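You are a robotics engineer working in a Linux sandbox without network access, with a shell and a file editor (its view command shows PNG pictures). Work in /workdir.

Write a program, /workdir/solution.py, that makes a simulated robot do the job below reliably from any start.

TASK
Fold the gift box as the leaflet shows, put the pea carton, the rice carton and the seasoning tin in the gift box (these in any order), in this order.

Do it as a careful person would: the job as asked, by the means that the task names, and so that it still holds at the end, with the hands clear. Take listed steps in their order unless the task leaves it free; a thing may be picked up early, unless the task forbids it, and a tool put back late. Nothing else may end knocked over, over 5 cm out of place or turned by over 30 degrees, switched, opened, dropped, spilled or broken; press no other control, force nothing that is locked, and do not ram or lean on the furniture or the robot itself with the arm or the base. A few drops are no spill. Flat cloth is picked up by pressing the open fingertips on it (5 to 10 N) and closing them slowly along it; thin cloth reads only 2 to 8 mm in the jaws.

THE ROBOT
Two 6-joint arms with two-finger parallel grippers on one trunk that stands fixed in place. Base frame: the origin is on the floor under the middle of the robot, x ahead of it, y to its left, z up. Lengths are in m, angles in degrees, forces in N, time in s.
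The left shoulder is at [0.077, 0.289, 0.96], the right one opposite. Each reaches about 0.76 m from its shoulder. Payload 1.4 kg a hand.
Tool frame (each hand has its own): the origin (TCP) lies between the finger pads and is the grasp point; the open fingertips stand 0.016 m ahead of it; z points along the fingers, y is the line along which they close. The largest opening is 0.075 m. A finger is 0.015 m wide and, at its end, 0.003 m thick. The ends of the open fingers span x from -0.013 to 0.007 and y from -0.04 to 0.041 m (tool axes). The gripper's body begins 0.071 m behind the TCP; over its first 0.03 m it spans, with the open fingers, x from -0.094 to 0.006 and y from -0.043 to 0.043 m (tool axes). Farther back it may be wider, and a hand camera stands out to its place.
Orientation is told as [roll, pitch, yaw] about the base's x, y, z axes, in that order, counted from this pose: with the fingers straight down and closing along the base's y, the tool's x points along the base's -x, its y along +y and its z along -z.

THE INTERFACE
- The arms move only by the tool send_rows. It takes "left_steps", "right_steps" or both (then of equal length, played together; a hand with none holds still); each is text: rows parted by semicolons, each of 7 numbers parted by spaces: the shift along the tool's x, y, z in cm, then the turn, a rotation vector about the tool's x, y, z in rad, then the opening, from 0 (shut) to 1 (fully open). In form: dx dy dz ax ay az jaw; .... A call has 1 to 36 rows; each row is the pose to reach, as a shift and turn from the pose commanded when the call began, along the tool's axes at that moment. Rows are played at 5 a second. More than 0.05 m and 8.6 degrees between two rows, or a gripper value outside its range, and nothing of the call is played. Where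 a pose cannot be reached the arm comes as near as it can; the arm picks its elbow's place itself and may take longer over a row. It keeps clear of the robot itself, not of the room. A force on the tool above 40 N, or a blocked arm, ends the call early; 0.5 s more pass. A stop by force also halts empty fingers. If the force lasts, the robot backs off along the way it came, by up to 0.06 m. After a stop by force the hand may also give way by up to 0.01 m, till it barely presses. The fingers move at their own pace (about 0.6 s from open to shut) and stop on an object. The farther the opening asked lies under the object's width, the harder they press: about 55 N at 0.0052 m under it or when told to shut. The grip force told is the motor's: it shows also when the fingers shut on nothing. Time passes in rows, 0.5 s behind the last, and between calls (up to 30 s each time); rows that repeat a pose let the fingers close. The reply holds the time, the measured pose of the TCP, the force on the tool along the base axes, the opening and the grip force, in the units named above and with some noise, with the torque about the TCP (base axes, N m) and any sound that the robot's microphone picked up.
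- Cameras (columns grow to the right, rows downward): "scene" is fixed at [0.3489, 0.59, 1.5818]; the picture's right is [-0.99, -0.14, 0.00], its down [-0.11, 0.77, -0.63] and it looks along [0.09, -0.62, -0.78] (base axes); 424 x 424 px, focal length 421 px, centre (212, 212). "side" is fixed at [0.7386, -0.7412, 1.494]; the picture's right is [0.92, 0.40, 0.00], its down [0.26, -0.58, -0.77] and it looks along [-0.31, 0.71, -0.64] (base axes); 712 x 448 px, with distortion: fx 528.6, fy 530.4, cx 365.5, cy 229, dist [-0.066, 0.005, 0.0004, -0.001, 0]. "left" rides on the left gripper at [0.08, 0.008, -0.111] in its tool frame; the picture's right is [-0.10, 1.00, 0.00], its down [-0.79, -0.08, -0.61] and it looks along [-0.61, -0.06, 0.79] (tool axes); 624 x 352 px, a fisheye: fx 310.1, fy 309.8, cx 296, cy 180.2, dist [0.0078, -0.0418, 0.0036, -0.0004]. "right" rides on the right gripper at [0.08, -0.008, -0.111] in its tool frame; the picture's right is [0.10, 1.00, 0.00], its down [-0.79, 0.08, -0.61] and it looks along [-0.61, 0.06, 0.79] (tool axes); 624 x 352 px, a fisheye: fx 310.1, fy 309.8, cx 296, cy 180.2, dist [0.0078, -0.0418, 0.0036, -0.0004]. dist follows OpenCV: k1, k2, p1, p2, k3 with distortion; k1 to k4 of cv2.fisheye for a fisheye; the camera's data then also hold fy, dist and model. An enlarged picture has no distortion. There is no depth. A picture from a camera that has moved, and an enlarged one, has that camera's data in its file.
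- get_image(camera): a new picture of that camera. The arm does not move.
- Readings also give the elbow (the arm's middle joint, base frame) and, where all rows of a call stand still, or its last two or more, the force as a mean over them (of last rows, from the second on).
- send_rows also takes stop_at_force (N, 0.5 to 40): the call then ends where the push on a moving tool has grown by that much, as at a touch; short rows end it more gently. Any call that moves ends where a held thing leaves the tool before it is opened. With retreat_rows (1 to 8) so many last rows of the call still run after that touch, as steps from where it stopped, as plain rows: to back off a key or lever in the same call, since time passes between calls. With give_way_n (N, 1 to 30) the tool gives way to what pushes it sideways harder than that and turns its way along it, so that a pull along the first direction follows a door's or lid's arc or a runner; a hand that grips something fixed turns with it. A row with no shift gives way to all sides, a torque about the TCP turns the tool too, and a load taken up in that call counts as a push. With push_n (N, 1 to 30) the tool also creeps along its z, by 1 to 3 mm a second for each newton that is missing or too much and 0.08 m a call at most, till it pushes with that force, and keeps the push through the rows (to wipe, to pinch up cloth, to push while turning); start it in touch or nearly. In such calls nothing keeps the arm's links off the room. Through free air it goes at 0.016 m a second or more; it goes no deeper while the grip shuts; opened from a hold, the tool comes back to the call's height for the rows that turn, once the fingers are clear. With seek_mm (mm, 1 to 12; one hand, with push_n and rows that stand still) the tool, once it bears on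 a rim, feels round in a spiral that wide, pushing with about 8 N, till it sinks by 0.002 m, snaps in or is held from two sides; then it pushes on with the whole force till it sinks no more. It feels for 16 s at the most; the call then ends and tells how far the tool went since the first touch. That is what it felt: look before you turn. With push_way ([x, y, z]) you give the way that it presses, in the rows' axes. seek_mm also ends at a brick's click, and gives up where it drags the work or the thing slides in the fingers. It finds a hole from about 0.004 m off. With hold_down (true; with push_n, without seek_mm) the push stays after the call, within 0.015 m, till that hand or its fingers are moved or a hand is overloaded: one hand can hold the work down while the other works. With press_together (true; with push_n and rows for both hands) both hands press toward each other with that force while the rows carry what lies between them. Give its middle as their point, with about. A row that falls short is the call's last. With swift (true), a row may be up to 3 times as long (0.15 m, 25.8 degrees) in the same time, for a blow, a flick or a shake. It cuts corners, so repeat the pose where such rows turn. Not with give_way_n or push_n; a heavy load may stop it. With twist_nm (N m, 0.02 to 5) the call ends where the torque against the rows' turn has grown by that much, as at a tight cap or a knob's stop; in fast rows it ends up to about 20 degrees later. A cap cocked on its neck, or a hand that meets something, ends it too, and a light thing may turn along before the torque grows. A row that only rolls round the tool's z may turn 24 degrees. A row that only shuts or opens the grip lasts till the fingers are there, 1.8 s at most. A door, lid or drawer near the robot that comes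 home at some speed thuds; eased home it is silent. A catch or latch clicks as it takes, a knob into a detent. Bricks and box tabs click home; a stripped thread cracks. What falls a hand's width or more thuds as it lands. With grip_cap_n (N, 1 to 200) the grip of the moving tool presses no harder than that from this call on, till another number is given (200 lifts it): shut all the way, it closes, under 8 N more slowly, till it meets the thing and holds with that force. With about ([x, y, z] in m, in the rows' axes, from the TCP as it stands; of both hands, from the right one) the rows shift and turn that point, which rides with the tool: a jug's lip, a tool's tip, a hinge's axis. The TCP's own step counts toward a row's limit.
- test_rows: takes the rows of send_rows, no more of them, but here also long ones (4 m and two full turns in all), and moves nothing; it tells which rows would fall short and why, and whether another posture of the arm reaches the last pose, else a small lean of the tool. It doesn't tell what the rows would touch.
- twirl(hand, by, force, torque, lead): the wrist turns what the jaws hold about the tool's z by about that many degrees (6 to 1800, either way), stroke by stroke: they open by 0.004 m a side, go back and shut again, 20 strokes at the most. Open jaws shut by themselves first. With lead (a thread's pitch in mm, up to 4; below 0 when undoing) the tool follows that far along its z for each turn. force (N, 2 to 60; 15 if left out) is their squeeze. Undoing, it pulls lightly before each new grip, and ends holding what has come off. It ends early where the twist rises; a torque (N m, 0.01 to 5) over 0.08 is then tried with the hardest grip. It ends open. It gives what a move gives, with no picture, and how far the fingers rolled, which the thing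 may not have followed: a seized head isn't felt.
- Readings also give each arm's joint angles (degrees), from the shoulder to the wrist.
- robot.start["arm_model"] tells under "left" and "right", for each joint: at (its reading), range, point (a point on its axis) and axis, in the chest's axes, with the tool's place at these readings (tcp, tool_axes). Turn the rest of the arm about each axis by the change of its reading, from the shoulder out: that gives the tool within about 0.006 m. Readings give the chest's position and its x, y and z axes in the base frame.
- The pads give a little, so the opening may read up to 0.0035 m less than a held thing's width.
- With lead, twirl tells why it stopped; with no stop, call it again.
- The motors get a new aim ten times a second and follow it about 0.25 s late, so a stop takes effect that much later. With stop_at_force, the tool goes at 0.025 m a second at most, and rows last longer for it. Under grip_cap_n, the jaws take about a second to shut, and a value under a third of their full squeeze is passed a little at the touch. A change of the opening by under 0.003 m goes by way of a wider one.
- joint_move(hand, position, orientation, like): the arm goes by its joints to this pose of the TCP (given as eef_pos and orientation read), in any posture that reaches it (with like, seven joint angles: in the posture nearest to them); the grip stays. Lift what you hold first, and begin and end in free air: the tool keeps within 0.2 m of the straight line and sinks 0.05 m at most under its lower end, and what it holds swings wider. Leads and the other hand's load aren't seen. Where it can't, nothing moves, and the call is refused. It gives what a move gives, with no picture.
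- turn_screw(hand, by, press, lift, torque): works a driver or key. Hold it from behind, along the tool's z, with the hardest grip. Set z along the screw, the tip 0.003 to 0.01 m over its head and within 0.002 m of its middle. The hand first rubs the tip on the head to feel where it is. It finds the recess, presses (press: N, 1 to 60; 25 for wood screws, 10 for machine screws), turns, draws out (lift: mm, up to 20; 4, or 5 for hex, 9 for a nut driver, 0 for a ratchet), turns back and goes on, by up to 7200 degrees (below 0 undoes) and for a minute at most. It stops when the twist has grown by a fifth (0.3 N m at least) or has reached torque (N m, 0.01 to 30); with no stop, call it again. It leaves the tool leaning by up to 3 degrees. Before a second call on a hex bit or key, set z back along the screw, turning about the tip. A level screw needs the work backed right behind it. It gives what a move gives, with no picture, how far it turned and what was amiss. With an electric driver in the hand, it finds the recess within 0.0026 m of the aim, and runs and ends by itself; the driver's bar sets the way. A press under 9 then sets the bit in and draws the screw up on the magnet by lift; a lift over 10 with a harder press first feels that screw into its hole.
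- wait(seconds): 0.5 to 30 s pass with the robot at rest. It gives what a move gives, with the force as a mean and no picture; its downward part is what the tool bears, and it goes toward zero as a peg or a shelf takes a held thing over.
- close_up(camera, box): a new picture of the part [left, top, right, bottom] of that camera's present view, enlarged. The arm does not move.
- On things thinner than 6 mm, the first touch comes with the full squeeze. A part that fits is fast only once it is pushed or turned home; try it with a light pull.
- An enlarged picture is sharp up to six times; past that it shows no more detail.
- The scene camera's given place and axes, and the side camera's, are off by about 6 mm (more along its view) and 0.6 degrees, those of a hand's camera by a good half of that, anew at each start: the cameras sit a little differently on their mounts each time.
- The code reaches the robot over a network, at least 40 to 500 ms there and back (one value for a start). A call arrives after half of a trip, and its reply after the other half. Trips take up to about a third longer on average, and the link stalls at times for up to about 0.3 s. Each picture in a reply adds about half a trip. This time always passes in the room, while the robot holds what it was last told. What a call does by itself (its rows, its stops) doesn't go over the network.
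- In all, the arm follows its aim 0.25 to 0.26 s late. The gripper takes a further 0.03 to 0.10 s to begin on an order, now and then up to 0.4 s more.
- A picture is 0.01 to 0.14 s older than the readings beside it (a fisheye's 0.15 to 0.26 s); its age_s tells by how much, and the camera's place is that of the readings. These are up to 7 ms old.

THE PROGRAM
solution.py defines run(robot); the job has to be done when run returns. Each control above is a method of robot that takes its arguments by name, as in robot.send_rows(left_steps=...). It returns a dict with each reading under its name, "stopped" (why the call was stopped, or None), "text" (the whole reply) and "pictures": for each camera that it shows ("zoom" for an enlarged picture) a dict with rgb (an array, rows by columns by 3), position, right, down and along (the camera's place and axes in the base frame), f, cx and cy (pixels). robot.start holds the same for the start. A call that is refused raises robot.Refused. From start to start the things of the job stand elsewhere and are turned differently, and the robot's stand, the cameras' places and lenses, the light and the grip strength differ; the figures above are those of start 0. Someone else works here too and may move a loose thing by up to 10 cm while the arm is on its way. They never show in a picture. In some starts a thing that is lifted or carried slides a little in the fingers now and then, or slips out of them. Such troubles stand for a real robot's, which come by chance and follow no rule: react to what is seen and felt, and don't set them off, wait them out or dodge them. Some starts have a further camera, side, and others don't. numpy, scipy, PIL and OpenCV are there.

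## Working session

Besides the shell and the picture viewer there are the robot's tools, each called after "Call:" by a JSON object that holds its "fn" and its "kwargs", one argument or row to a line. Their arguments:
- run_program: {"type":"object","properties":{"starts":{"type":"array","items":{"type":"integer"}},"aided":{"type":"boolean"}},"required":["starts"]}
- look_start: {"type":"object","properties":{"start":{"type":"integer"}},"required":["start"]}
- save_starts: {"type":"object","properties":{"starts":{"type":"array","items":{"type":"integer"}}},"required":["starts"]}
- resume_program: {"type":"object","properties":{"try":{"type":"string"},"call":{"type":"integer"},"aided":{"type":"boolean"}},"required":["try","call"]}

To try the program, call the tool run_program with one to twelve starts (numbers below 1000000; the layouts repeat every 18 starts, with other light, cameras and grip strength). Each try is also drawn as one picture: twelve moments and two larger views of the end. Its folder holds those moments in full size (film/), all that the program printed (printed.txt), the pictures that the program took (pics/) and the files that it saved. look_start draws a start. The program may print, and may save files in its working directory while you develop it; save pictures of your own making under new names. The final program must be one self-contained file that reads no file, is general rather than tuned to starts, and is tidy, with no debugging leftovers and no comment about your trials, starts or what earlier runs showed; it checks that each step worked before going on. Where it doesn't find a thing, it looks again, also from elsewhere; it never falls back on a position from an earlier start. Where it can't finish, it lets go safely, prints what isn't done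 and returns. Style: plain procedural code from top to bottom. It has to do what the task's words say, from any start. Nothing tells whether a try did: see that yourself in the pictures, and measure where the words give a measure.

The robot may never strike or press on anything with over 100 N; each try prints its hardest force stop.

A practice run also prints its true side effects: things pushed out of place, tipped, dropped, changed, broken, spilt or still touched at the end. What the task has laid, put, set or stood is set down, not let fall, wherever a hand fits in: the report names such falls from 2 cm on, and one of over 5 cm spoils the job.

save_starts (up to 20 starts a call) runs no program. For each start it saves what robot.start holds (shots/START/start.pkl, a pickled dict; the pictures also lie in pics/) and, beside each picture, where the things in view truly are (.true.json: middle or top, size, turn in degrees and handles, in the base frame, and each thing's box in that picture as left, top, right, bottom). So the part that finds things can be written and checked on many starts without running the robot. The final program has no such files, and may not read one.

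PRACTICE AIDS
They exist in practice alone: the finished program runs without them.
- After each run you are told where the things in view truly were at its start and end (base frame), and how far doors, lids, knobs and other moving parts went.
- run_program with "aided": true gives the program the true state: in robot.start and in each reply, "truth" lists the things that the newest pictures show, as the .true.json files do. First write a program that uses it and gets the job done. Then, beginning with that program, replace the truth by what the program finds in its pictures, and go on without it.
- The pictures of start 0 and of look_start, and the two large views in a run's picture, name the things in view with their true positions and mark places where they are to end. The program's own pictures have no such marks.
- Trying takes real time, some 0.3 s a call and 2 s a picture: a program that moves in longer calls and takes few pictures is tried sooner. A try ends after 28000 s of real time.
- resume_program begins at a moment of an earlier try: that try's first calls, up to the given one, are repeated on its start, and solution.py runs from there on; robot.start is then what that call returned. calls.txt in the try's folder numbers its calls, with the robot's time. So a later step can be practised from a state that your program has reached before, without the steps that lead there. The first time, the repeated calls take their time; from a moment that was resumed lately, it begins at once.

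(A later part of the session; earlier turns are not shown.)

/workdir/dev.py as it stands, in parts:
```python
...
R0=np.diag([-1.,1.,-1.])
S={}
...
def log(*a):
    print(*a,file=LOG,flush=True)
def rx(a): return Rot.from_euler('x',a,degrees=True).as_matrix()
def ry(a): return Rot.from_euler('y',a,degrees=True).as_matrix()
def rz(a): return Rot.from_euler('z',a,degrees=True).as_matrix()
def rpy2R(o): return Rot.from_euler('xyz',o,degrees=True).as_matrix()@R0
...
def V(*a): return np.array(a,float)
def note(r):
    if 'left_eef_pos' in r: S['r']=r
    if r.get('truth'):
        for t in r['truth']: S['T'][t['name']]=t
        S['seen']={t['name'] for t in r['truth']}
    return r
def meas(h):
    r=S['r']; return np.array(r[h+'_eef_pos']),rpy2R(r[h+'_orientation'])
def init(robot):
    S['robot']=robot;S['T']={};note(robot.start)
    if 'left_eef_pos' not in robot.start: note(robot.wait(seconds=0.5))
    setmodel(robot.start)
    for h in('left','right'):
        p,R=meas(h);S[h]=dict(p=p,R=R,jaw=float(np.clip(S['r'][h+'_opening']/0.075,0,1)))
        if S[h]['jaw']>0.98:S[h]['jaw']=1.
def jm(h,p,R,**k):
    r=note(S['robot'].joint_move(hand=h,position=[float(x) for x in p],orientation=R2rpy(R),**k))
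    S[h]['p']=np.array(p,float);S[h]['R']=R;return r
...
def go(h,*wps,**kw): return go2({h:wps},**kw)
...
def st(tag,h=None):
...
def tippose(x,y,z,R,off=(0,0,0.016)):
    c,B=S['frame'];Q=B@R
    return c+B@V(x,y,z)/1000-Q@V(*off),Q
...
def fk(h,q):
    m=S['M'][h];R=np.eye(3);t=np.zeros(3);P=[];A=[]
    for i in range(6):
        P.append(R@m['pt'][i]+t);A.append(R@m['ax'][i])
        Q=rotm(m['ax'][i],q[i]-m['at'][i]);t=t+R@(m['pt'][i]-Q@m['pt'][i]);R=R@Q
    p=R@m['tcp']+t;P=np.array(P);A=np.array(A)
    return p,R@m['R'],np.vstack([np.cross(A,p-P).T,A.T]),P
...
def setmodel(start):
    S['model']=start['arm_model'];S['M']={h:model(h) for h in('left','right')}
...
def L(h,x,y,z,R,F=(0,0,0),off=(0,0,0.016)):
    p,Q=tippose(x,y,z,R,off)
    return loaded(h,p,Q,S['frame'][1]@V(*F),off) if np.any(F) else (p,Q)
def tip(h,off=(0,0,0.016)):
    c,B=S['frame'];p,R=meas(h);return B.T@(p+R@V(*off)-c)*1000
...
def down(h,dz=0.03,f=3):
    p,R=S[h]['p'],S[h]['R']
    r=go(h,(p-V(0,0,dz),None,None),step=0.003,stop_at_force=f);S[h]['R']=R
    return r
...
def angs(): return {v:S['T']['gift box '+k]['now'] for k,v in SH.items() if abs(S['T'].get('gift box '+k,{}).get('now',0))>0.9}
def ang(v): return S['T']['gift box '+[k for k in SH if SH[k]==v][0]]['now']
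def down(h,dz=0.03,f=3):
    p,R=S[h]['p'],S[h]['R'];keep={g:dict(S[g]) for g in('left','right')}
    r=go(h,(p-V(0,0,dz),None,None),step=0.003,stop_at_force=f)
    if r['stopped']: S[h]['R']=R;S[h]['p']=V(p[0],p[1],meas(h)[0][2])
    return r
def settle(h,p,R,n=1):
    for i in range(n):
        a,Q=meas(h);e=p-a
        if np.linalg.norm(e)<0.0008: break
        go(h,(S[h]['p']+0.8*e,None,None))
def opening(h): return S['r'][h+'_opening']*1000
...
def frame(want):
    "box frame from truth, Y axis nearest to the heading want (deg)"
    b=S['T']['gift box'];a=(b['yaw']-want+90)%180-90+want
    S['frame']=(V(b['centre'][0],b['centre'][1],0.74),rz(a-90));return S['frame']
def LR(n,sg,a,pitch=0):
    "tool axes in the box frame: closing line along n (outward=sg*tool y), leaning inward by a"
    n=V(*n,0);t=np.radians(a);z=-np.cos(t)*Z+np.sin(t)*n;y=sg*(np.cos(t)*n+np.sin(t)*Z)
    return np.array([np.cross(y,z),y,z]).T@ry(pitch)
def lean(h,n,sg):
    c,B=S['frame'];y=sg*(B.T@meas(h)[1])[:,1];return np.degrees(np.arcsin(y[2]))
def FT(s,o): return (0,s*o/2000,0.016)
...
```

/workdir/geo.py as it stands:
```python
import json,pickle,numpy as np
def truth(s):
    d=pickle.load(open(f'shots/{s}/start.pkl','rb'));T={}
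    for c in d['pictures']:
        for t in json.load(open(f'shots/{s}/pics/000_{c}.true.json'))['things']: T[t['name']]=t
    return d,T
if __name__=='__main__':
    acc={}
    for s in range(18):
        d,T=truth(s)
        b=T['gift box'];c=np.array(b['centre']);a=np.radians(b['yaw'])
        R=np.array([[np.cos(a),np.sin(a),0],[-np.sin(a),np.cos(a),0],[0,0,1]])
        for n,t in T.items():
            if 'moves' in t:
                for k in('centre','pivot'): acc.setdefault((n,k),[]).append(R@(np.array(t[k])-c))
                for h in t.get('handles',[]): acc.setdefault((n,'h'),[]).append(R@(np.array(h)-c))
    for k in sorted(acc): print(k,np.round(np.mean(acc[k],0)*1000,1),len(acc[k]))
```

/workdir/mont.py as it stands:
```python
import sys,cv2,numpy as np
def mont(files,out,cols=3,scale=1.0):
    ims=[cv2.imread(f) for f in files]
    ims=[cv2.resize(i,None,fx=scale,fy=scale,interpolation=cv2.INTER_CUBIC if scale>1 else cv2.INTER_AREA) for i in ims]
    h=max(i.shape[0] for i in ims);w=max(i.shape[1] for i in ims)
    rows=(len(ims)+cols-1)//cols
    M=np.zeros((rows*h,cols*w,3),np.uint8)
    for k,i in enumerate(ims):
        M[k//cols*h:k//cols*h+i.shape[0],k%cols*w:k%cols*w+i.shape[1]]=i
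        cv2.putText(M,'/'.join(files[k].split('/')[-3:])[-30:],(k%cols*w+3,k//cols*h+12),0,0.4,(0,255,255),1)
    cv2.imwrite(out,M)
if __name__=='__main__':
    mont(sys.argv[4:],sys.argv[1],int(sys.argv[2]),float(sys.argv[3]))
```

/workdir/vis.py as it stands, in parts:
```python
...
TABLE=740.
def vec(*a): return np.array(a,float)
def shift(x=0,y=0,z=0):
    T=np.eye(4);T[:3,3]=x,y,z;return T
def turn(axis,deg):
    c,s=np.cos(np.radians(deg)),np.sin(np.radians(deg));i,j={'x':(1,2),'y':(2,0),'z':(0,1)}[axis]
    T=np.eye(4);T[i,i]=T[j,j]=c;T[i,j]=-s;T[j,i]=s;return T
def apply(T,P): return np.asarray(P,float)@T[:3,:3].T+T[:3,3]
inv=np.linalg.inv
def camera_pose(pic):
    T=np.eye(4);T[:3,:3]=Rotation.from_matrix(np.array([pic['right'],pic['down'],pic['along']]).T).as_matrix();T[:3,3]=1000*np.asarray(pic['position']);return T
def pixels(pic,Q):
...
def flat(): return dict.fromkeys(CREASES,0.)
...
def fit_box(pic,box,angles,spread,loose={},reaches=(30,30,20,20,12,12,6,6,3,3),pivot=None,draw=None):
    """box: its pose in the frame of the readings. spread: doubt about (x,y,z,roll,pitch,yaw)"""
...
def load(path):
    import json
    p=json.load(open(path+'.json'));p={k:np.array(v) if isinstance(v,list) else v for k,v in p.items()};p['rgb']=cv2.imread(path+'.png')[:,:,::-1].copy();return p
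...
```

View /workdir/v/a.png

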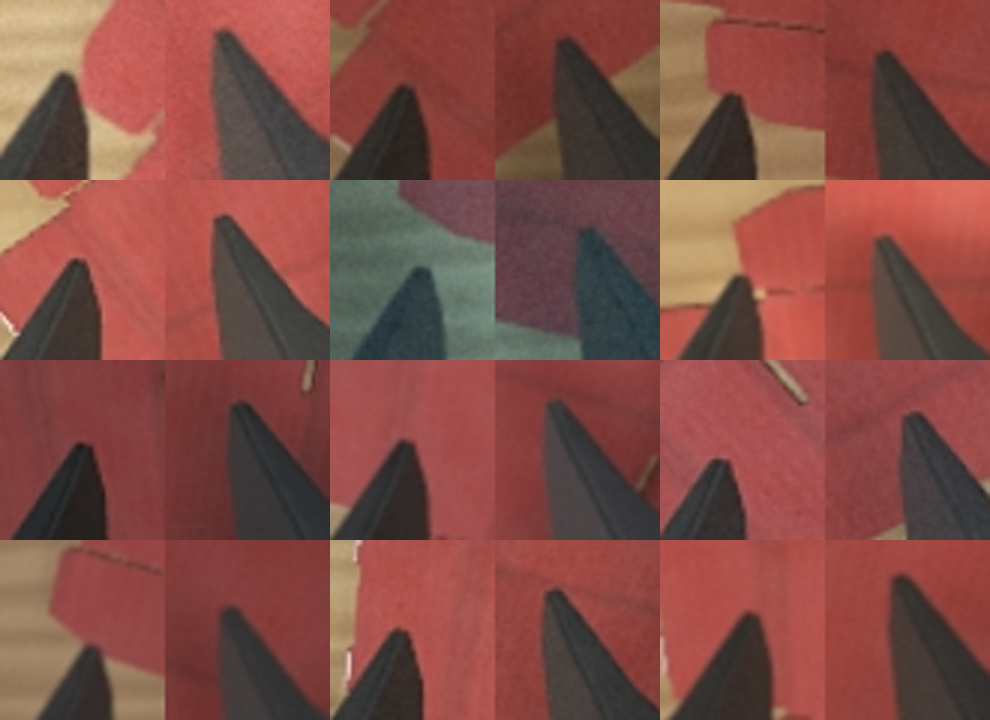

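```bash
cd /workdir; cat > e3.py <<'E'
K=[0]
def zoom(tag,box=(330,95,430,195)):
    p=note(S['robot'].close_up(camera='left',box=list(box)))['pictures']['zoom'];K[0]+=1
    im=cv2.resize(p['rgb'][:,:,::-1],(400,400),interpolation=cv2.INTER_AREA);cv2.imwrite('z%02d_%s.png'%(K[0],tag),im)
def pinch(h,E,n,sg,N=22,cap=12,split=38,pitch=0):
    RR=lambda a: LR(n,sg,a,pitch);E=V(*E,0)+V(*n,0)*4;a0=-2.3;o=75
    jm(h,*tippose(E[0],E[1],75,RR(a0),FT(sg,o)));go(h,(*tippose(E[0],E[1],14,RR(a0),FT(sg,o)),1),step=0.015)
    settle(h,*tippose(E[0],E[1],14,RR(a0),FT(sg,o)))
    down(h);P=tip(h);zoom('touch')
    go(h,*[(*L(h,*P,RR(a0),(0,0,-f)),1) for f in np.linspace(2,N,9)],(None,None,None));a0=lean(h,n,sg)
    P=tip(h,FT(-sg,split));go(h,*[(*L(h,*P,RR(a0),(0,0,-N),FT(-sg,split)),1)]*2);zoom('load');st('load',h)
    go(h,(None,None,0),(None,None,0),(None,None,0),grip_cap_n=cap);zoom('shut');st('shut',h);log('grip',S['r'][h+'_finger_force'],lean(h,n,sg))
    o=opening(h);P=tip(h,FT(-sg,o))
    for a in(2,7,14):
        go(h,(*L(h,*P,RR(a),(0,0,-N),FT(-sg,o)),0),turn=8.5);zoom('t%d'%a);st('t%d'%a,h);log('grip',S['r'][h+'_finger_force'],lean(h,n,sg))
    go(h,(None,None,1),grip_cap_n=200)
    p,R=meas(h);go(h,(p,R,1),step=0.01,turn=3);go(h,(p+Z*0.04-R[:,2]*0.03,R,1));log('  rest',angs())
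def run(robot):
    init(robot);S['cams']=robot.start['pictures'];h='left'
    jm('right',V(0.25,-0.35,0.98),R0)
    for kw in(dict(N=26,cap=12),dict(N=26,cap=7,split=60)):
        frame(90);pinch(h,(-122,0),(-1,0),1,**kw)
E
cat dev.py e3.py > solution.py
```

```text
(no output)
```

Call:
{"fn": "run_program", "kwargs": {
  "starts": [14],
  "aided": true
}}

```text
start 14: the program ran to its end; ended at 50 s after 39 calls; force stops 0; side effects: none; picture: runs/020_start14/film.png
truly, at the start (base frame, m): gift box middle [0.41, 0.142, 0.741], turned -94.0 degrees; pea carton middle [0.53, -0.313, 0.772], turned -153.0 degrees; gift box inside top [0.414, 0.142, 0.743], turned -94.0 degrees; rice carton middle [0.492, -0.238, 0.772], turned -153.0 degrees; seasoning tin middle [0.615, -0.223, 0.772], turned 117.0 degrees; gift box front wall middle [0.314, 0.149, 0.741], turned to 0.0 degrees (shut 90.0, open 0.0); gift box right front ear middle [0.306, 0.008, 0.741], turned to 0.0 degrees (shut 90.0, open 0.0); gift box right outer wall middle [0.401, 0.003, 0.741], turned to 0.0 degrees (shut 90.0, open 0.0); gift box right wall top middle [0.399, -0.027, 0.741], turned to 0.0 degrees (shut 90.0, open 0.0); gift box right inner wall middle [0.397, -0.056, 0.741], turned to 0.0 degrees (shut 90.0, open 0.0); gift box back wall middle [0.505, 0.136, 0.741], turned to 0.0 degrees (shut 90.0, open 0.0); gift box right back ear middle [0.495, -0.004, 0.741], turned to 0.0 degrees (shut 90.0, open 0.0); gift box left front ear middle [0.325, 0.289, 0.741], turned to 0.0 degrees (shut 90.0, open 0.0); gift box left outer wall middle [0.419, 0.282, 0.741], turned to 0.0 degrees (shut 90.0, open 0.0); gift box left wall top middle [0.421, 0.312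, 0.741], turned to 0.0 degrees (shut 90.0, open 0.0); gift box left back ear middle [0.513, 0.277, 0.741], turned to 0.0 degrees (shut 90.0, open 0.0)
truly, at the end (base frame, m): gift box middle [0.403, 0.145, 0.742], turned -94.0 degrees; pea carton middle [0.53, -0.313, 0.772], turned -153.0 degrees; gift box inside top [0.407, 0.145, 0.743], turned -94.0 degrees; rice carton middle [0.492, -0.238, 0.772], turned -153.0 degrees; seasoning tin middle [0.615, -0.223, 0.772], turned 117.0 degrees; gift box front wall middle [0.308, 0.152, 0.742], turned to 0.1 degrees (shut 90.0, open 0.0); gift box left front ear middle [0.319, 0.292, 0.742], turned to 0.1 degrees (shut 90.0, open 0.0); gift box right front ear middle [0.3, 0.011, 0.742], turned to 0.0 degrees (shut 90.0, open 0.0); gift box left outer wall middle [0.413, 0.284, 0.742], turned to 0.0 degrees (shut 90.0, open 0.0); gift box right outer wall middle [0.394, 0.005, 0.742], turned to 0.7 degrees (shut 90.0, open 0.0); gift box back wall middle [0.499, 0.138, 0.741], turned to -0.0 degrees (shut 90.0, open 0.0); gift box left wall top middle [0.415, 0.314, 0.742], turned to -0.0 degrees (shut 90.0, open 0.0); gift box right wall top middle [0.392, -0.025, 0.742], turned to -0.0 degrees (shut 90.0, open 0.0); gift box left inner wall middle [0.417, 0.344, 0.742], turned to -0.0 degrees (shut 90.0, open 0.0); gift box left back ear middle [0.507, 0.279, 0.742], turned to 0.0 degrees (shut 90.0, open 0.0); gift box right inner wall middle [0.389, -0.054, 0.743], turned to -0.0 degrees (shut 90.0, open 0.0)
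truly, parts that move: gift box front wall turns from 90 (shut) to 0 (open) degrees: 0 at the start, 0 to 10.9 on the way, 0.1 at the end; gift box right front ear turns from 90 (shut) to 0 (open) degrees: 0 at the start, 0 to 0 on the way, 0 at the end; gift box right outer wall turns from 90 (shut) to 0 (open) degrees: 0 at the start, 0 to 0.7 on the way, 0.7 at the end; gift box right wall top turns from 90 (shut) to 0 (open) degrees: 0 at the start, 0 to 0 on the way, -0 at the end; gift box right inner wall turns from 90 (shut) to 0 (open) degrees: 0 at the start, 0 to 0 on the way, -0 at the end; gift box back wall turns from 90 (shut) to 0 (open) degrees: 0 at the start, 0 to 0 on the way, -0 at the end; gift box right back ear turns from 90 (shut) to 0 (open) degrees: 0 at the start, 0 to 0 on the way, 0 at the end; gift box left front ear turns from 90 (shut) to 0 (open) degrees: 0 at the start, 0 to 0.1 on the way, 0.1 at the end
```

```bash
cd /workdir; D=$(ls -d runs/* | tail -1); cat $D/log.txt; cd $D; python3 ../../mont.py ../../v/a.png 4 0.9 z*.png
```

```text
load    box [410, 143, 741] y-94 t0  | l tip [-94.8, 3.3, -0.7] lag [-64.1, 37.1, -30.3] F [0, -1, 25] o74.8
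shut    box [410, 143, 741] y-94 t0  | l tip [-93.6, 3.2, -1.1] lag [-65.2, 37.2, -29.9] F [0, -1, 24] o71.3
grip 12.7 -1.79982448547943
t2      box [410, 143, 741] y-94 t0 F=5 | l tip [-94.8, 4.3, -1.2] lag [-65.6, 35.1, -28.6] F [-1, -2, 24] o71.3
grip 11.2 1.8998147277099071
t7      box [410, 143, 741] y-94 t0 F=11 | l tip [-93.2, 4.2, 1.6] lag [-50.7, 31.5, -30.3] F [-3, -1, 24] o70.8
grip 9.5 6.099244602412124
t14     box [408, 143, 741] y-94 t0  | l tip [-82.4, 2.7, 5.3] lag [-38.2, 28.2, -35.2] F [1, 0, 23] o51.6
grip 0.0 11.598853574119984
  rest {}
load    box [408, 143, 741] y-94 t0  | l tip [-94.9, 3.9, -0.9] lag [-72.5, 38.0, -29.4] F [1, -1, 23] o75.1
shut    box [407, 144, 741] y-94 t0  | l tip [-94.4, 4.0, -1.3] lag [-73.1, 37.9, -29.0] F [1, -2, 22] o72.2
grip 6.8 -1.599939061062276
t2      box [407, 144, 741] y-94 t0 F=4 | l tip [-94.9, 4.7, -1.1] lag [-66.1, 35.5, -28.2] F [-1, -1, 24] o72.2
grip 5.8 1.2998395947045758
t7      box [406, 144, 741] y-94 t0 RO=0 | l tip [-85.1, 3.6, 2.8] lag [-59.3, 32.8, -31.1] F [1, 0, 22] o54.2
grip 0.0 5.099929905245275
t14     box [404, 145, 741] y-94 t0 RO=1 | l tip [-75.9, 4.8, 3.3] lag [-44.9, 26.9, -32.8] F [3, -1, 20] o35.4
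grip 0.1 9.999246026091638
  rest {}
```

View /workdir/v/a.png

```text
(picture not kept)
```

```bash
cd /workdir
cat > e4.py <<'E'
import pickle
def pinch(h,E,n,sg,N=22,cap=12,split=55,pitch=0,gap=5,tilt=30,a0=-2.3):
    RR=lambda a: LR(n,sg,a,pitch);E=V(*E,0)+V(*n,0)*gap;o=75
    jm(h,*tippose(E[0],E[1],60,RR(a0),FT(sg,o)));go(h,(*tippose(E[0],E[1],14,RR(a0),FT(sg,o)),1),step=0.015)
    settle(h,*tippose(E[0],E[1],14,RR(a0),FT(sg,o)))
    down(h);P=tip(h,FT(-sg,split))
    go(h,*[(*L(h,*P,RR(a0),(0,0,-f),FT(-sg,split)),1) for f in np.linspace(2,N,12)],(None,None,None))
    go(h,(None,None,0),(None,None,0),(None,None,0),grip_cap_n=cap);o=opening(h);P=tip(h,FT(-sg,o))
    log('N',N,'cap',cap,'shut',o,S['r'][h+'_finger_force'],P.round(1),S['r'][h+'_contact_force'],round(lean(h,n,sg),1))
    if o>48:
        go(h,*[(*L(h,*P,RR(a),(0,0,-N),FT(-sg,o)),0) for a in np.linspace(a0,tilt,7)[1:]],turn=8.5,step=0.049)
        log('  tilted',opening(h),S['r'][h+'_finger_force'],tip(h,FT(-sg,opening(h))).round(),round(lean(h,n,sg),1),S['r'][h+'_contact_force'],angs())
    go(h,(None,None,1),grip_cap_n=200)
    p,R=meas(h);go(h,(p,R,1),step=0.01,turn=3);go(h,(p+Z*0.04-R[:,2]*0.03,R,1));log('  rest',angs())
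def survey(h,n,rng):
    D=[];c,B=frame(90)
    while len(D)<n:
        if h=='left': P=c+B@V(rng.uniform(-0.13,0.05),rng.uniform(-0.15,0.15),rng.uniform(0.07,0.2));R=rx(rng.uniform(-40,40))@ry(rng.uniform(-35,20))@rz(rng.uniform(-100,100))@R0
        else: P=c+B@V(rng.uniform(-0.15,0.0),rng.uniform(-0.2,0.0),rng.uniform(0.09,0.2));R=rx(rng.uniform(0,35))@ry(rng.uniform(-25,5))@rz(rng.uniform(-10,130))@R0
        W=P-R[:,2]*0.17;C=P+R@V(0.08,0,-0.11)
        if W[0]>0.47 or C[0]>0.48 or C[0]<0.2 or (P+R@V(-0.1,0,-0.08))[0]>0.5:continue
        try: jm(h,P,R)
        except S['robot'].Refused: continue
        r=note(S['robot'].wait(seconds=0.5));pic=S['robot'].get_image(camera=h)['pictures'][h]
        D.append(dict(pic=pic,r={k:v for k,v in r.items() if k.startswith(h)},cmd=(P,R)))
    pickle.dump(dict(D=D,box=S['T']['gift box'],model=S['model']),open('survey_%s.pkl'%h,'wb'))
def run(robot):
    init(robot);S['cams']=robot.start['pictures'];rng=np.random.default_rng(1)
    jm('left',V(0.28,0.48,0.98),R0);survey('right',14,rng)
    jm('right',V(0.25,-0.35,0.98),R0);h='left';survey(h,26,rng)
    jm(h,V(0.33,0.15,0.9),rz(86)@R0)
    for X,w in((-1,'F'),(1,'B')):
        for kw in(dict(N=30,cap=16),dict(N=33,cap=20),dict(N=33,cap=26),dict(N=30,cap=40),dict(N=20,cap=40,gap=18)):
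            frame(90);pinch(h,(122*X,0),(X,0),-X,**kw)
            if ang(w)>3:break
E
cat dev.py e4.py > solution.py
```

```text
(no output)
```

Call:
{"fn": "run_program", "kwargs": {
  "starts": [14],
  "aided": true
}}

```text
start 14: the program ran to its end; ended at 197 s after 167 calls; force stops 2, the hardest at 40 N; side effects: none; picture: runs/021_start14/film.png
truly, at the start (base frame, m): gift box middle [0.41, 0.142, 0.741], turned -94.0 degrees; pea carton middle [0.53, -0.313, 0.772], turned -153.0 degrees; gift box inside top [0.414, 0.142, 0.743], turned -94.0 degrees; rice carton middle [0.492, -0.238, 0.772], turned -153.0 degrees; seasoning tin middle [0.615, -0.223, 0.772], turned 117.0 degrees; gift box front wall middle [0.314, 0.149, 0.741], turned to 0.0 degrees (shut 90.0, open 0.0); gift box right front ear middle [0.306, 0.008, 0.741], turned to 0.0 degrees (shut 90.0, open 0.0); gift box right outer wall middle [0.401, 0.003, 0.741], turned to 0.0 degrees (shut 90.0, open 0.0); gift box right wall top middle [0.399, -0.027, 0.741], turned to 0.0 degrees (shut 90.0, open 0.0); gift box right inner wall middle [0.397, -0.056, 0.741], turned to 0.0 degrees (shut 90.0, open 0.0); gift box back wall middle [0.505, 0.136, 0.741], turned to 0.0 degrees (shut 90.0, open 0.0); gift box right back ear middle [0.495, -0.004, 0.741], turned to 0.0 degrees (shut 90.0, open 0.0); gift box left front ear middle [0.325, 0.289, 0.741], turned to 0.0 degrees (shut 90.0, open 0.0); gift box left outer wall middle [0.419, 0.282, 0.741], turned to 0.0 degrees (shut 90.0, open 0.0); gift box left wall top middle [0.421, 0.312, 0.741], turned to 0.0 degrees (shut 90.0, open 0.0); gift box left back ear middle [0.513, 0.277, 0.741], turned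 to 0.0 degrees (shut 90.0, open 0.0)
truly, at the end (base frame, m): gift box middle [0.41, 0.141, 0.741], turned -94.0 degrees; pea carton middle [0.53, -0.313, 0.772], turned -153.0 degrees; gift box inside top [0.414, 0.141, 0.743], turned -94.0 degrees; rice carton middle [0.492, -0.238, 0.772], turned -153.0 degrees; seasoning tin middle [0.615, -0.223, 0.772], turned 117.0 degrees; gift box back wall middle [0.505, 0.135, 0.747], turned to 11.9 degrees (shut 90.0, open 0.0); gift box left back ear middle [0.512, 0.276, 0.747], turned to 0.0 degrees (shut 90.0, open 0.0); gift box right back ear middle [0.495, -0.005, 0.747], turned to 0.1 degrees (shut 90.0, open 0.0); gift box left outer wall middle [0.419, 0.281, 0.742], turned to 0.1 degrees (shut 90.0, open 0.0); gift box front wall middle [0.315, 0.147, 0.743], turned to 4.2 degrees (shut 90.0, open 0.0); gift box right outer wall middle [0.401, 0.002, 0.742], turned to 0.3 degrees (shut 90.0, open 0.0); gift box left wall top middle [0.42, 0.311, 0.742], turned to -0.0 degrees (shut 90.0, open 0.0); gift box right wall top middle [0.399, -0.028, 0.742], turned to -0.0 degrees (shut 90.0, open 0.0); gift box left inner wall middle [0.422, 0.34, 0.742], turned to -0.0 degrees (shut 90.0, open 0.0); gift box left front ear middle [0.325, 0.288, 0.743], turned to 0.0 degrees (shut 90.0, open 0.0); leaflet middle [0.706, 0.181, 0.873], turned -105.0 degrees
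truly, parts that move: gift box front wall turns from 90 (shut) to 0 (open) degrees: 0 at the start, 0 to 4.2 on the way, 4.2 at the end; gift box right front ear turns from 90 (shut) to 0 (open) degrees: 0 at the start, 0 to 0 on the way, 0 at the end; gift box right outer wall turns from 90 (shut) to 0 (open) degrees: 0 at the start, 0 to 0.3 on the way, 0.3 at the end; gift box right wall top turns from 90 (shut) to 0 (open) degrees: 0 at the start, 0 to 0 on the way, -0 at the end; gift box right inner wall turns from 90 (shut) to 0 (open) degrees: 0 at the start, 0 to 0 on the way, -0 at the end; gift box back wall turns from 90 (shut) to 0 (open) degrees: 0 at the start, 0 to 11.9 on the way, 11.9 at the end; gift box right back ear turns from 90 (shut) to 0 (open) degrees: 0 at the start, 0 to 0.1 on the way, 0.1 at the end; gift box left front ear turns from 90 (shut) to 0 (open) degrees: 0 at the start, 0 to 0 on the way, 0 at the end
```

```bash
cd /workdir; D=$(ls -d runs/* | tail -1); cat $D/log.txt
```

```text
N 30 cap 16 shut 71.6 12.3 [-59.9   3.7  -2.2] [-0.9, -1.3, 23.6] -0.8
  tilted 36.5 0.0 [-52.   4.  -2.] 25.1 [1.5, 0.1, 27.7] {}
  rest {}
N 33 cap 20 shut 70.2 16.9 [-61.2   3.8  -2.7] [0.6, -1.8, 25.0] -1.0
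   !! ['stopped in row 5 (left hand): the force on the tool passed its limit at 40 N (the readings are from after the ']
  tilted 61.199999999999996 0.0 [-52.   0.   4.] 12.6 [2.8, 1.1, 7.3] {}
  rest {}
N 33 cap 26 shut 67.9 25.2 [-63.2   4.2  -2.7] [-0.2, -1.6, 27.3] -0.7
   !! ['stopped in row 6 (left hand): the force on the tool passed its limit at 40 N (the readings are from after the ']
  tilted 55.1 0.1 [-58.   1.   4.] 21.2 [2.8, 1.5, 4.8] {'F': 4.2}
  rest {'F': 4.2}
N 30 cap 16 shut 61.199999999999996 13.7 [62.5  3.3 -3.1] [1.1, -0.1, 26.5] -1.1
   !! ['stopped in row 6 (left hand): the arm was blocked (hand on something outside); the commanded pose is now the m']
  tilted 50.8 0.0 [70. -3. 10.] 31.1 [-1.3, 0.3, 4.3] {'B': 11.9, 'F': 4.2}
  rest {'B': 11.9, 'F': 4.2}
```

```bash
cd /workdir; cat > t4.py <<'E'
from vis import *
import pickle,sys
import dev
np.set_printoptions(precision=1,suppress=True,linewidth=220)
for h in('left','right'):
    d=pickle.load(open(sys.argv[1]+'/survey_%s.pkl'%h,'rb'));dev.setmodel({'arm_model':d['model']});b=d['box']
    box=shift(b['centre'][0]*1000,b['centre'][1]*1000,TABLE)@turn('z',(b['yaw']-90+90)%180-90);rows=[]
    for k,e in enumerate(d['D']):
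        r=e['r'];p=np.array(r[h+'_eef_pos'])*1000;R=dev.rpy2R(r[h+'_orientation']);tip=p+16*R[:,2];q=np.radians(r[h+'_joint angles'])[dev.JO]
        f=fit_box(e['pic'],box,flat(),[20,20,20,5,5,5],pivot=tip,draw='v/s%s%d.png'%(h[0],k))
        if not f or f['good']<60: print(k,'bad');continue
        E=box@inv(f['box']);dp=apply(E,tip)-tip;dr=Rotation.from_matrix(E[:3,:3]).as_rotvec(degrees=True)
        lagp=e['cmd'][0]*1000-p;lagr=Rotation.from_matrix(e['cmd'][1]@R.T).as_rotvec(degrees=True)
        print(k,'q',np.degrees(q).round().astype(int),'dp',dp,'dr',dr,'tool dr',R.T@dr,'sd',f['sd'][:3],f['good'],f['n'])
        rows.append((q,R,dp,dr,f['sd']))
    pickle.dump(rows,open('v/rows_%s.pkl'%h,'wb'))
    def design(q,R,use):
        a,Q,J,P=dev.fk(h,q);J=J.copy();J[:3]+=np.cross(J[3:].T,0.016*Q[:,2]).T;J[:3]*=1000*np.pi/180
        M=[J] if 'q' in use else []
        if 'm' in use: M.append(np.vstack([R,np.zeros((3,3))]))
        if 'r' in use: M.append(np.vstack([np.zeros((3,3)),R]))
        if 'b' in use: M.append(np.eye(6))
        if 'g' in use:
            g=np.cross(J[3:].T,a-0.1*Q[:,2]-P)[:,2]*10;M.append((J*g)[:,1:5])
        return np.hstack(M)
    for use in('b','qm','qmr','qmg','qmrg'):
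        A=np.vstack([design(q,R,use) for q,R,*_ in rows]);y=np.concatenate([np.r_[r[2],r[3]] for r in rows]);w=1/np.concatenate([r[4]+0.1 for r in rows])
        x=np.linalg.solve(A.T@(A*w[:,None]**2)+np.eye(A.shape[1])/25,A.T@(y*w*w));print(h,use,x,'res',(y-A@x).reshape(-1,6).std(0))
E
python3 t4.py runs/021_start14 2>&1 | grep -v Warn
```

```text
0 q [ 26  19 121   1  68  26] dp [  4.5   4.4 -11.3] dr [2.7 1.3 0.1] tool dr [-2.4  1.7  0.1] sd [4.2 5.1 1.7] 98 99
1 q [ 31  23 108  59 105  19] dp [ 3.9  7.7 -3.9] dr [ 3.1 -0.3 -1.2] tool dr [-3.1  0.1  1. ] sd [0.3 1.1 0.7] 208 261
2 q [ 17  27  84  60  80 -42] dp [-1.1  5.4 -6.1] dr [ 2.9  1.4 -0.5] tool dr [-0.1  3.2  0.5] sd [1.8 2.7 0.8] 149 162
3 bad
4 q [34 46 67 64 84 25] dp [ 2.6  7.1 -6.6] dr [ 3.2  0.4 -1. ] tool dr [-3.1  1.   0.9] sd [1.3 1.3 1. ] 138 207
5 q [  7  15 104  49  81 -17] dp [-1.9 -1.9 -7.2] dr [ 2.9  1.7 -0.5] tool dr [-1.8  2.9  0.7] sd [0.9 1.4 1.2] 176 199
6 q [ 14  32  77  73 110  97] dp [ 1.7  3.9 -2.5] dr [ 2.6  1.3 -1.2] tool dr [-1.1 -2.4  1.7] sd [4.6 2.6 1.7] 94 119
7 q [ 34  24 117  19 102 -41] dp [ 2.6  8.5 -6.5] dr [ 3.2  0.4 -0.1] tool dr [-0.5  2.9  1.3] sd [1.2 1.7 0.7] 127 189
8 q [ 28  28 106  50 112 -42] dp [4.7 3.7 0.5] dr [ 3.2  1.  -1. ] tool dr [-0.5  3.   1.6] sd [2.2 0.9 1.7] 93 197
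9 q [ 35  34  94  42 127  70] dp [ 6.7  8.5 -3.1] dr [ 3.5  0.6 -0.4] tool dr [-2.2 -1.8  2.2] sd [2.2 2.9 1. ] 136 163
10 q [  3  10 124  32  76  94] dp [  1.3  -1.6 -12.2] dr [ 2.7  2.2 -0.4] tool dr [-2.4 -2.6  0.4] sd [2.  1.8 0.8] 119 171
11 q [ -2  10 110  60  79 -25] dp [-2.9 -2.4 -6.7] dr [ 2.3  1.5 -1. ] tool dr [-1.4  2.4  0.7] sd [0.6 0.7 1.5] 206 260
12 q [ 26  45  85  66  82 -18] dp [ 1.3  4.3 -3.1] dr [ 2.9  0.4 -1.7] tool dr [-2.1  2.6  0.8] sd [0.8 1.2 0.9] 93 220
13 q [ 44  39  98  36 135  -8] dp [ 6.5  5.6 -0.6] dr [ 3.6 -0.7 -0.5] tool dr [-2.9  1.2  2. ] sd [3.5 6.4 2. ] 78 119
14 q [ 13  14 129  22  90   9] dp [ 0.2  1.8 -8.5] dr [ 2.8  1.3 -0.5] tool dr [-2.5  1.6  1.1] sd [0.2 0.7 0.7] 179 239
15 q [ 33  24 101  58  78  53] dp [ 2.4  8.4 -9.3] dr [ 3.3 -0.1 -1. ] tool dr [-3.3 -1.1  0.5] sd [0.6 1.2 1. ] 175 261
16 q [ 12   6 123  50 112  33] dp [ 1.   4.3 -4.6] dr [ 2.7  1.1 -0.9] tool dr [-2.6 -0.3  1.5] sd [0.4 1.5 3.5] 135 164
17 q [ 49  21 122  36 116 -27] dp [ 7.6  9.3 -2.7] dr [ 3.3 -0.9 -0.8] tool dr [-2.   2.5  1.6] sd [0.7 5.1 3.1] 74 168
18 q [ 50  21 121  31 111   0] dp [ 7.6 11.2 -5.8] dr [ 3.5 -1.  -0.7] tool dr [-2.9  1.5  1.7] sd [0.5 2.1 1.6] 132 186
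19 q [ 54  41  69  79  98 -39] dp [ 5.6 11.3 -2.3] dr [ 2.9 -1.2 -1.1] tool dr [-1.3  2.9  0.9] sd [3.2 2.  2.3] 113 153
20 q [ 30   3 148  -5  99 -54] dp [ 3.4  6.7 -9.9] dr [2.8 1.  0.2] tool dr [0.7 2.6 1.3] sd [0.7 2.9 1.3] 130 188
21 q [ 56  32 102  61 121 -41] dp [9.8 8.4 1.7] dr [ 3.2 -1.1 -1.4] tool dr [-1.4  3.   1.6] sd [1.6 1.9 2. ] 120 213
22 q [ 55  36  98  63 117 -28] dp [ 6.8  5.4 -3.7] dr [ 3.1 -2.4 -1.7] tool dr [-3.3  2.6  1. ] sd [4.5 6.2 9.1] 112 185
23 q [ 12  28 108  27  63 -63] dp [ -2.5   1.5 -10. ] dr [ 2.7  1.7 -0.2] tool dr [ 1.1  3.  -0.3] sd [0.9 2.2 0.3] 152 168
24 q [ 22  40  90  68 109 110] dp [ 4.6  5.6 -2. ] dr [ 3.1  1.  -1.3] tool dr [-0.8 -3.3  1.2] sd [1.1 2.2 0.3] 117 135
25 q [ -5  21 149 -24  55 110] dp [  4.2  -5.2 -16.7] dr [1.4 0.9 0.4] tool dr [-0.3 -1.7 -0. ] sd [ 9.7 14.5  4.4] 72 139
left b [ 2.2  3.5 -6.3  2.9  0.7 -0.8] res [3.3 4.2 4.2 0.4 1.1 0.6]
left qm [ 0.4  0.9 -1.4  2.4  2.6 -0.5 -1.9 -1.8  7.2] res [2.3 4.4 1.7 0.2 0.6 0.2]
left qmr [ 0.4  1.  -1.5  2.5  2.6  0.2 -2.  -1.3  7.2  0.1 -0.1  0.7] res [2.3 4.4 1.7 0.2 0.6 0.2]
left qmg [ 0.4  2.3 -2.9  3.1  2.5 -0.6 -0.1 -2.2  8.9  0.4 -0.5 -0.9  0. ] res [1.9 4.  1.1 0.4 0.5 0.2]
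left qmrg [ 0.3  2.5 -3.   3.1  2.4  0.  -0.3 -1.7  8.6 -0.1 -0.2  0.6  0.5 -0.5 -0.8  0.2] res [1.9 4.  1.2 0.4 0.6 0.2]
0 q [55 37 90 16 86 12] dp [-2.4 -1.1 -1. ] dr [ 1.3 -1.1  2. ] tool dr [-1.3 -1.3 -1.8] sd [0.7 3.5 1.1] 144 151
1 q [ 48  54  46  78  91 -17] dp [-3.3  5.7 -3.9] dr [2.  0.  0.9] tool dr [-0.9 -1.8 -0.8] sd [1.8 1.  0.9] 148 226
2 q [ 61  37  84  36 101  15] dp [-4.4  3.8 -4. ] dr [ 0.9 -0.4  1.6] tool dr [-1.1 -1.  -1.2] sd [0.4 1.4 0.9] 161 192
3 q [ 62  16 104  47  95 -65] dp [-6.   6.8 -1.4] dr [1.3 0.2 1.3] tool dr [ 0.6 -1.5 -0.9] sd [1.7 1.1 3.3] 138 190
4 q [ 57  43  70  48 102 -69] dp [-3.6  6.6 -4.1] dr [1.1 0.3 1.9] tool dr [ 0.4 -1.7 -1.3] sd [1.3 1.4 0.8] 162 212
5 q [ 46   9 117  30  77 -68] dp [-3.8  4.7  3.9] dr [ 1.9 -0.8  1.8] tool dr [ 0.9 -1.9 -1.7] sd [1.6 1.  1.6] 158 198
6 q [ 67  36  80  60  94 -43] dp [-5.4  5.6 -4.1] dr [1.5 0.9 0.9] tool dr [-0.4 -1.8 -0.7] sd [1.8 4.5 4.3] 113 167
7 q [ 50  20  94  46  87 -43] dp [-2.2  3.4  1.2] dr [ 1.8 -0.3  1.6] tool dr [ 0.  -2.1 -1.2] sd [2.2 2.7 1.5] 162 199
8 q [ 68  25  96  27  98 -32] dp [-5.9  3.3  0.1] dr [ 0.6 -0.   2.3] tool dr [-0.7 -1.5 -1.7] sd [1.  3.7 2.9] 120 122
9 q [ 42   8 110  40  67 -11] dp [-3.9  4.1  4.4] dr [ 2.1 -1.3  1.5] tool dr [-0.9 -1.9 -2. ] sd [1.2 0.6 2. ] 198 224
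10 q [ 37  12 112  40  70  10] dp [-5.5  4.3  1.9] dr [ 2.1 -1.8  1.3] tool dr [-1.3 -2.  -1.9] sd [0.7 0.5 1.5] 215 253
11 q [ 59  14 109  19  91   7] dp [-5.   1.7  0.5] dr [ 1.2 -0.9  2.1] tool dr [-1.4 -1.3 -1.7] sd [1.  3.6 1.7] 160 162
12 q [ 52  45  61  70  93 -67] dp [-3.5  6.5 -3.6] dr [2.  0.6 1.1] tool dr [ 0.4 -2.1 -0.9] sd [1.4 1.1 0.7] 162 206
13 q [41 27 84 55 94  6] dp [-3.1  5.1  0.2] dr [ 1.6 -0.4  1.6] tool dr [-1.5 -1.3 -1.2] sd [1.4 0.8 1.3] 182 238
right b [-4.3  4.8 -2.   1.7 -0.5  1.5] res [1.2 2.1 2.8 0.5 0.7 0.4]
right qm [ 0.2 -0.7  1.7 -2.3 -1.4 -1.1  0.2  0.9 -0.2] res [1.2 1.7 2.6 0.3 0.4 0.3]
right qmr [ 0.2 -0.3  1.  -1.5 -1.4 -0.5 -0.1  0.2 -0.1  0.3 -0.6 -0.6] res [1.1 1.7 2.3 0.3 0.3 0.3]
right qmg [ 0.4 -4.   2.5 -1.8 -1.1 -0.9  0.8  0.2  3.3 -0.7  0.3 -0.3 -0.9] res [1.1 1.8 1.3 0.3 0.3 0.3]
right qmrg [ 0.4 -3.5  2.5 -1.5 -1.1 -0.6 -0.  -0.3  2.4  0.  -0.4 -0.3 -0.6  0.4 -0.3 -0.3] res [1.1 1.8 1.3 0.3 0.2 0.3]
```

```bash
cd /workdir
cat > t5.py <<'E'
from vis import *
from geo import truth
import dev
np.set_printoptions(precision=1,suppress=True,linewidth=220)
def tip_pixel(rgb,uv,inward):
    u,v=np.round(uv).astype(int);r=cv2.GaussianBlur(rgb[v-16:v+44,u-30:u+31,0].astype(np.float32),(0,0),0.8)
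    r=cv2.resize(r,None,fx=4,fy=4,interpolation=cv2.INTER_CUBIC);seed=(4*52,4*(30-10*inward))
    dark=np.median(r[seed[0]-8:seed[0]+8,seed[1]-8:seed[1]+8]);light=np.median(r[:50,60:180])
    lab=cv2.connectedComponents((r<(dark+light)/2).astype(np.uint8))[1];y,x=np.nonzero(lab==lab[seed]);top=y.min()
    return vec(u-30+(x[y<top+12].mean()+.5)/4-.5,v-16+(top+.5)/4-.5),light/dark
for h in('left','right'):
    out=[]
    for s in range(18):
        d,T=truth(s);pic=d['pictures'][h];tool=np.eye(4);tool[:3,:3]=dev.rpy2R(d[h+'_orientation']);tool[:3,3]=np.array(d[h+'_eef_pos'])*1000
        C=inv(camera_pose(pic))@tool;row=[]
        for sg in(1,-1):
            uv,k=tip_pixel(pic['rgb'],pixels(pic,apply(C,[6,39*sg,16])),-sg)
            P=vec(6,39*sg,16)
            for i in range(5):
                J=np.array([pixels(pic,apply(C,P+e))-pixels(pic,apply(C,P)) for e in np.eye(3)[:2]]).T;P[:2]+=np.linalg.solve(J,uv-pixels(pic,apply(C,P)))
            row+=[*P[:2],k]
        out.append(row)
        if s<3:print(inv(C)[:3,3],pic['f'],pic['cx'])
    out=np.array(out);print(out.T);ok=(out[:,[2,5]]>1.6).all(1);print(h,np.median(out[ok],0),out[ok].mean(0),out[ok].std(0))
E
python3 t5.py
```

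```text
[  80.1    7.9 -110.2] 310.1 296.0
[  80.8    8.1 -109.9] 310.1 296.0
[  80.2    8.1 -110. ] 310.1 296.0
[[  8.8   8.1   5.7   9.    5.6   4.2   6.6   7.5   4.9   3.2   6.2   8.3  10.3   9.8   2.3   5.1   7.9   6.8]
 [ 38.3  40.3  38.7  37.4  44.1  37.8  41.2  38.3  43.7  39.2  38.5  40.8  38.6  39.1  42.2  42.   38.9  33.7]
 [  2.2   2.2   2.2   2.3   1.8   2.9   2.1   1.8   2.1   2.1   2.4   2.3   1.9   1.9   2.2   2.7   2.1   2.8]
 [  8.6   6.8   5.    8.2   5.5   4.2   6.4   7.1   4.4   3.2   6.1   8.7   9.5   9.    1.8   5.8   7.4   7. ]
 [-40.3 -39.  -39.7 -39.1 -36.5 -39.5 -37.7 -39.2 -42.3 -37.5 -40.3 -36.3 -42.2 -42.5 -40.6 -42.6 -39.9 -40.5]
 [  3.1   3.2   3.2   3.1   2.3   2.8   3.5   3.6   3.2   2.9   3.6   3.3   2.3   3.2   2.8   3.4   3.3   3.2]]
left [  6.7  39.    2.2   6.6 -39.8   3.2] [  6.7  39.6   2.2   6.4 -39.8   3.1] [2.2 2.4 0.3 2.  1.9 0.4]
[  79.9   -7.7 -110.9] 310.1 296.0
[  81.1   -8.  -110.9] 310.1 296.0
[  80.1   -7.2 -111.1] 310.1 296.0
[[  3.8   5.6   9.6   2.6   2.7  10.3   2.8   6.3   2.4   6.8   6.8  16.3   8.6   3.3   5.    4.1   4.9   2.9]
 [ 49.   39.6  36.9  41.6  38.4  38.5  47.1  40.8  42.   33.5  41.7  47.2  39.8  39.9  39.7  43.1  39.9  39.5]
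 [  2.6   2.3   2.6   2.3   1.7   1.8   2.1   2.4   2.6   1.9   2.2   2.4   2.1   2.3   2.    1.6   2.1   2.3]
 [  2.5   5.5   9.5  15.1   1.8   9.    1.7   6.4   1.4   7.    7.2   3.4  14.1   3.4   5.3   4.    4.5   2.5]
 [-37.3 -38.  -38.6 -30.8 -40.3 -44.4 -37.8 -38.2 -35.2 -45.2 -36.9 -41.7 -48.5 -37.1 -39.8 -38.5 -38.7 -36.8]
 [  2.1   2.1   2.5   3.3   2.    2.2   2.2   2.5   2.    1.9   2.2   2.1   3.    2.    1.9   2.    2.1   3.4]]
right [  4.9  39.9   2.2   4.9 -38.3   2.1] [  5.8  41.    2.2   5.8 -39.1   2.3] [3.5 3.7 0.3 3.9 3.9 0.4]
```

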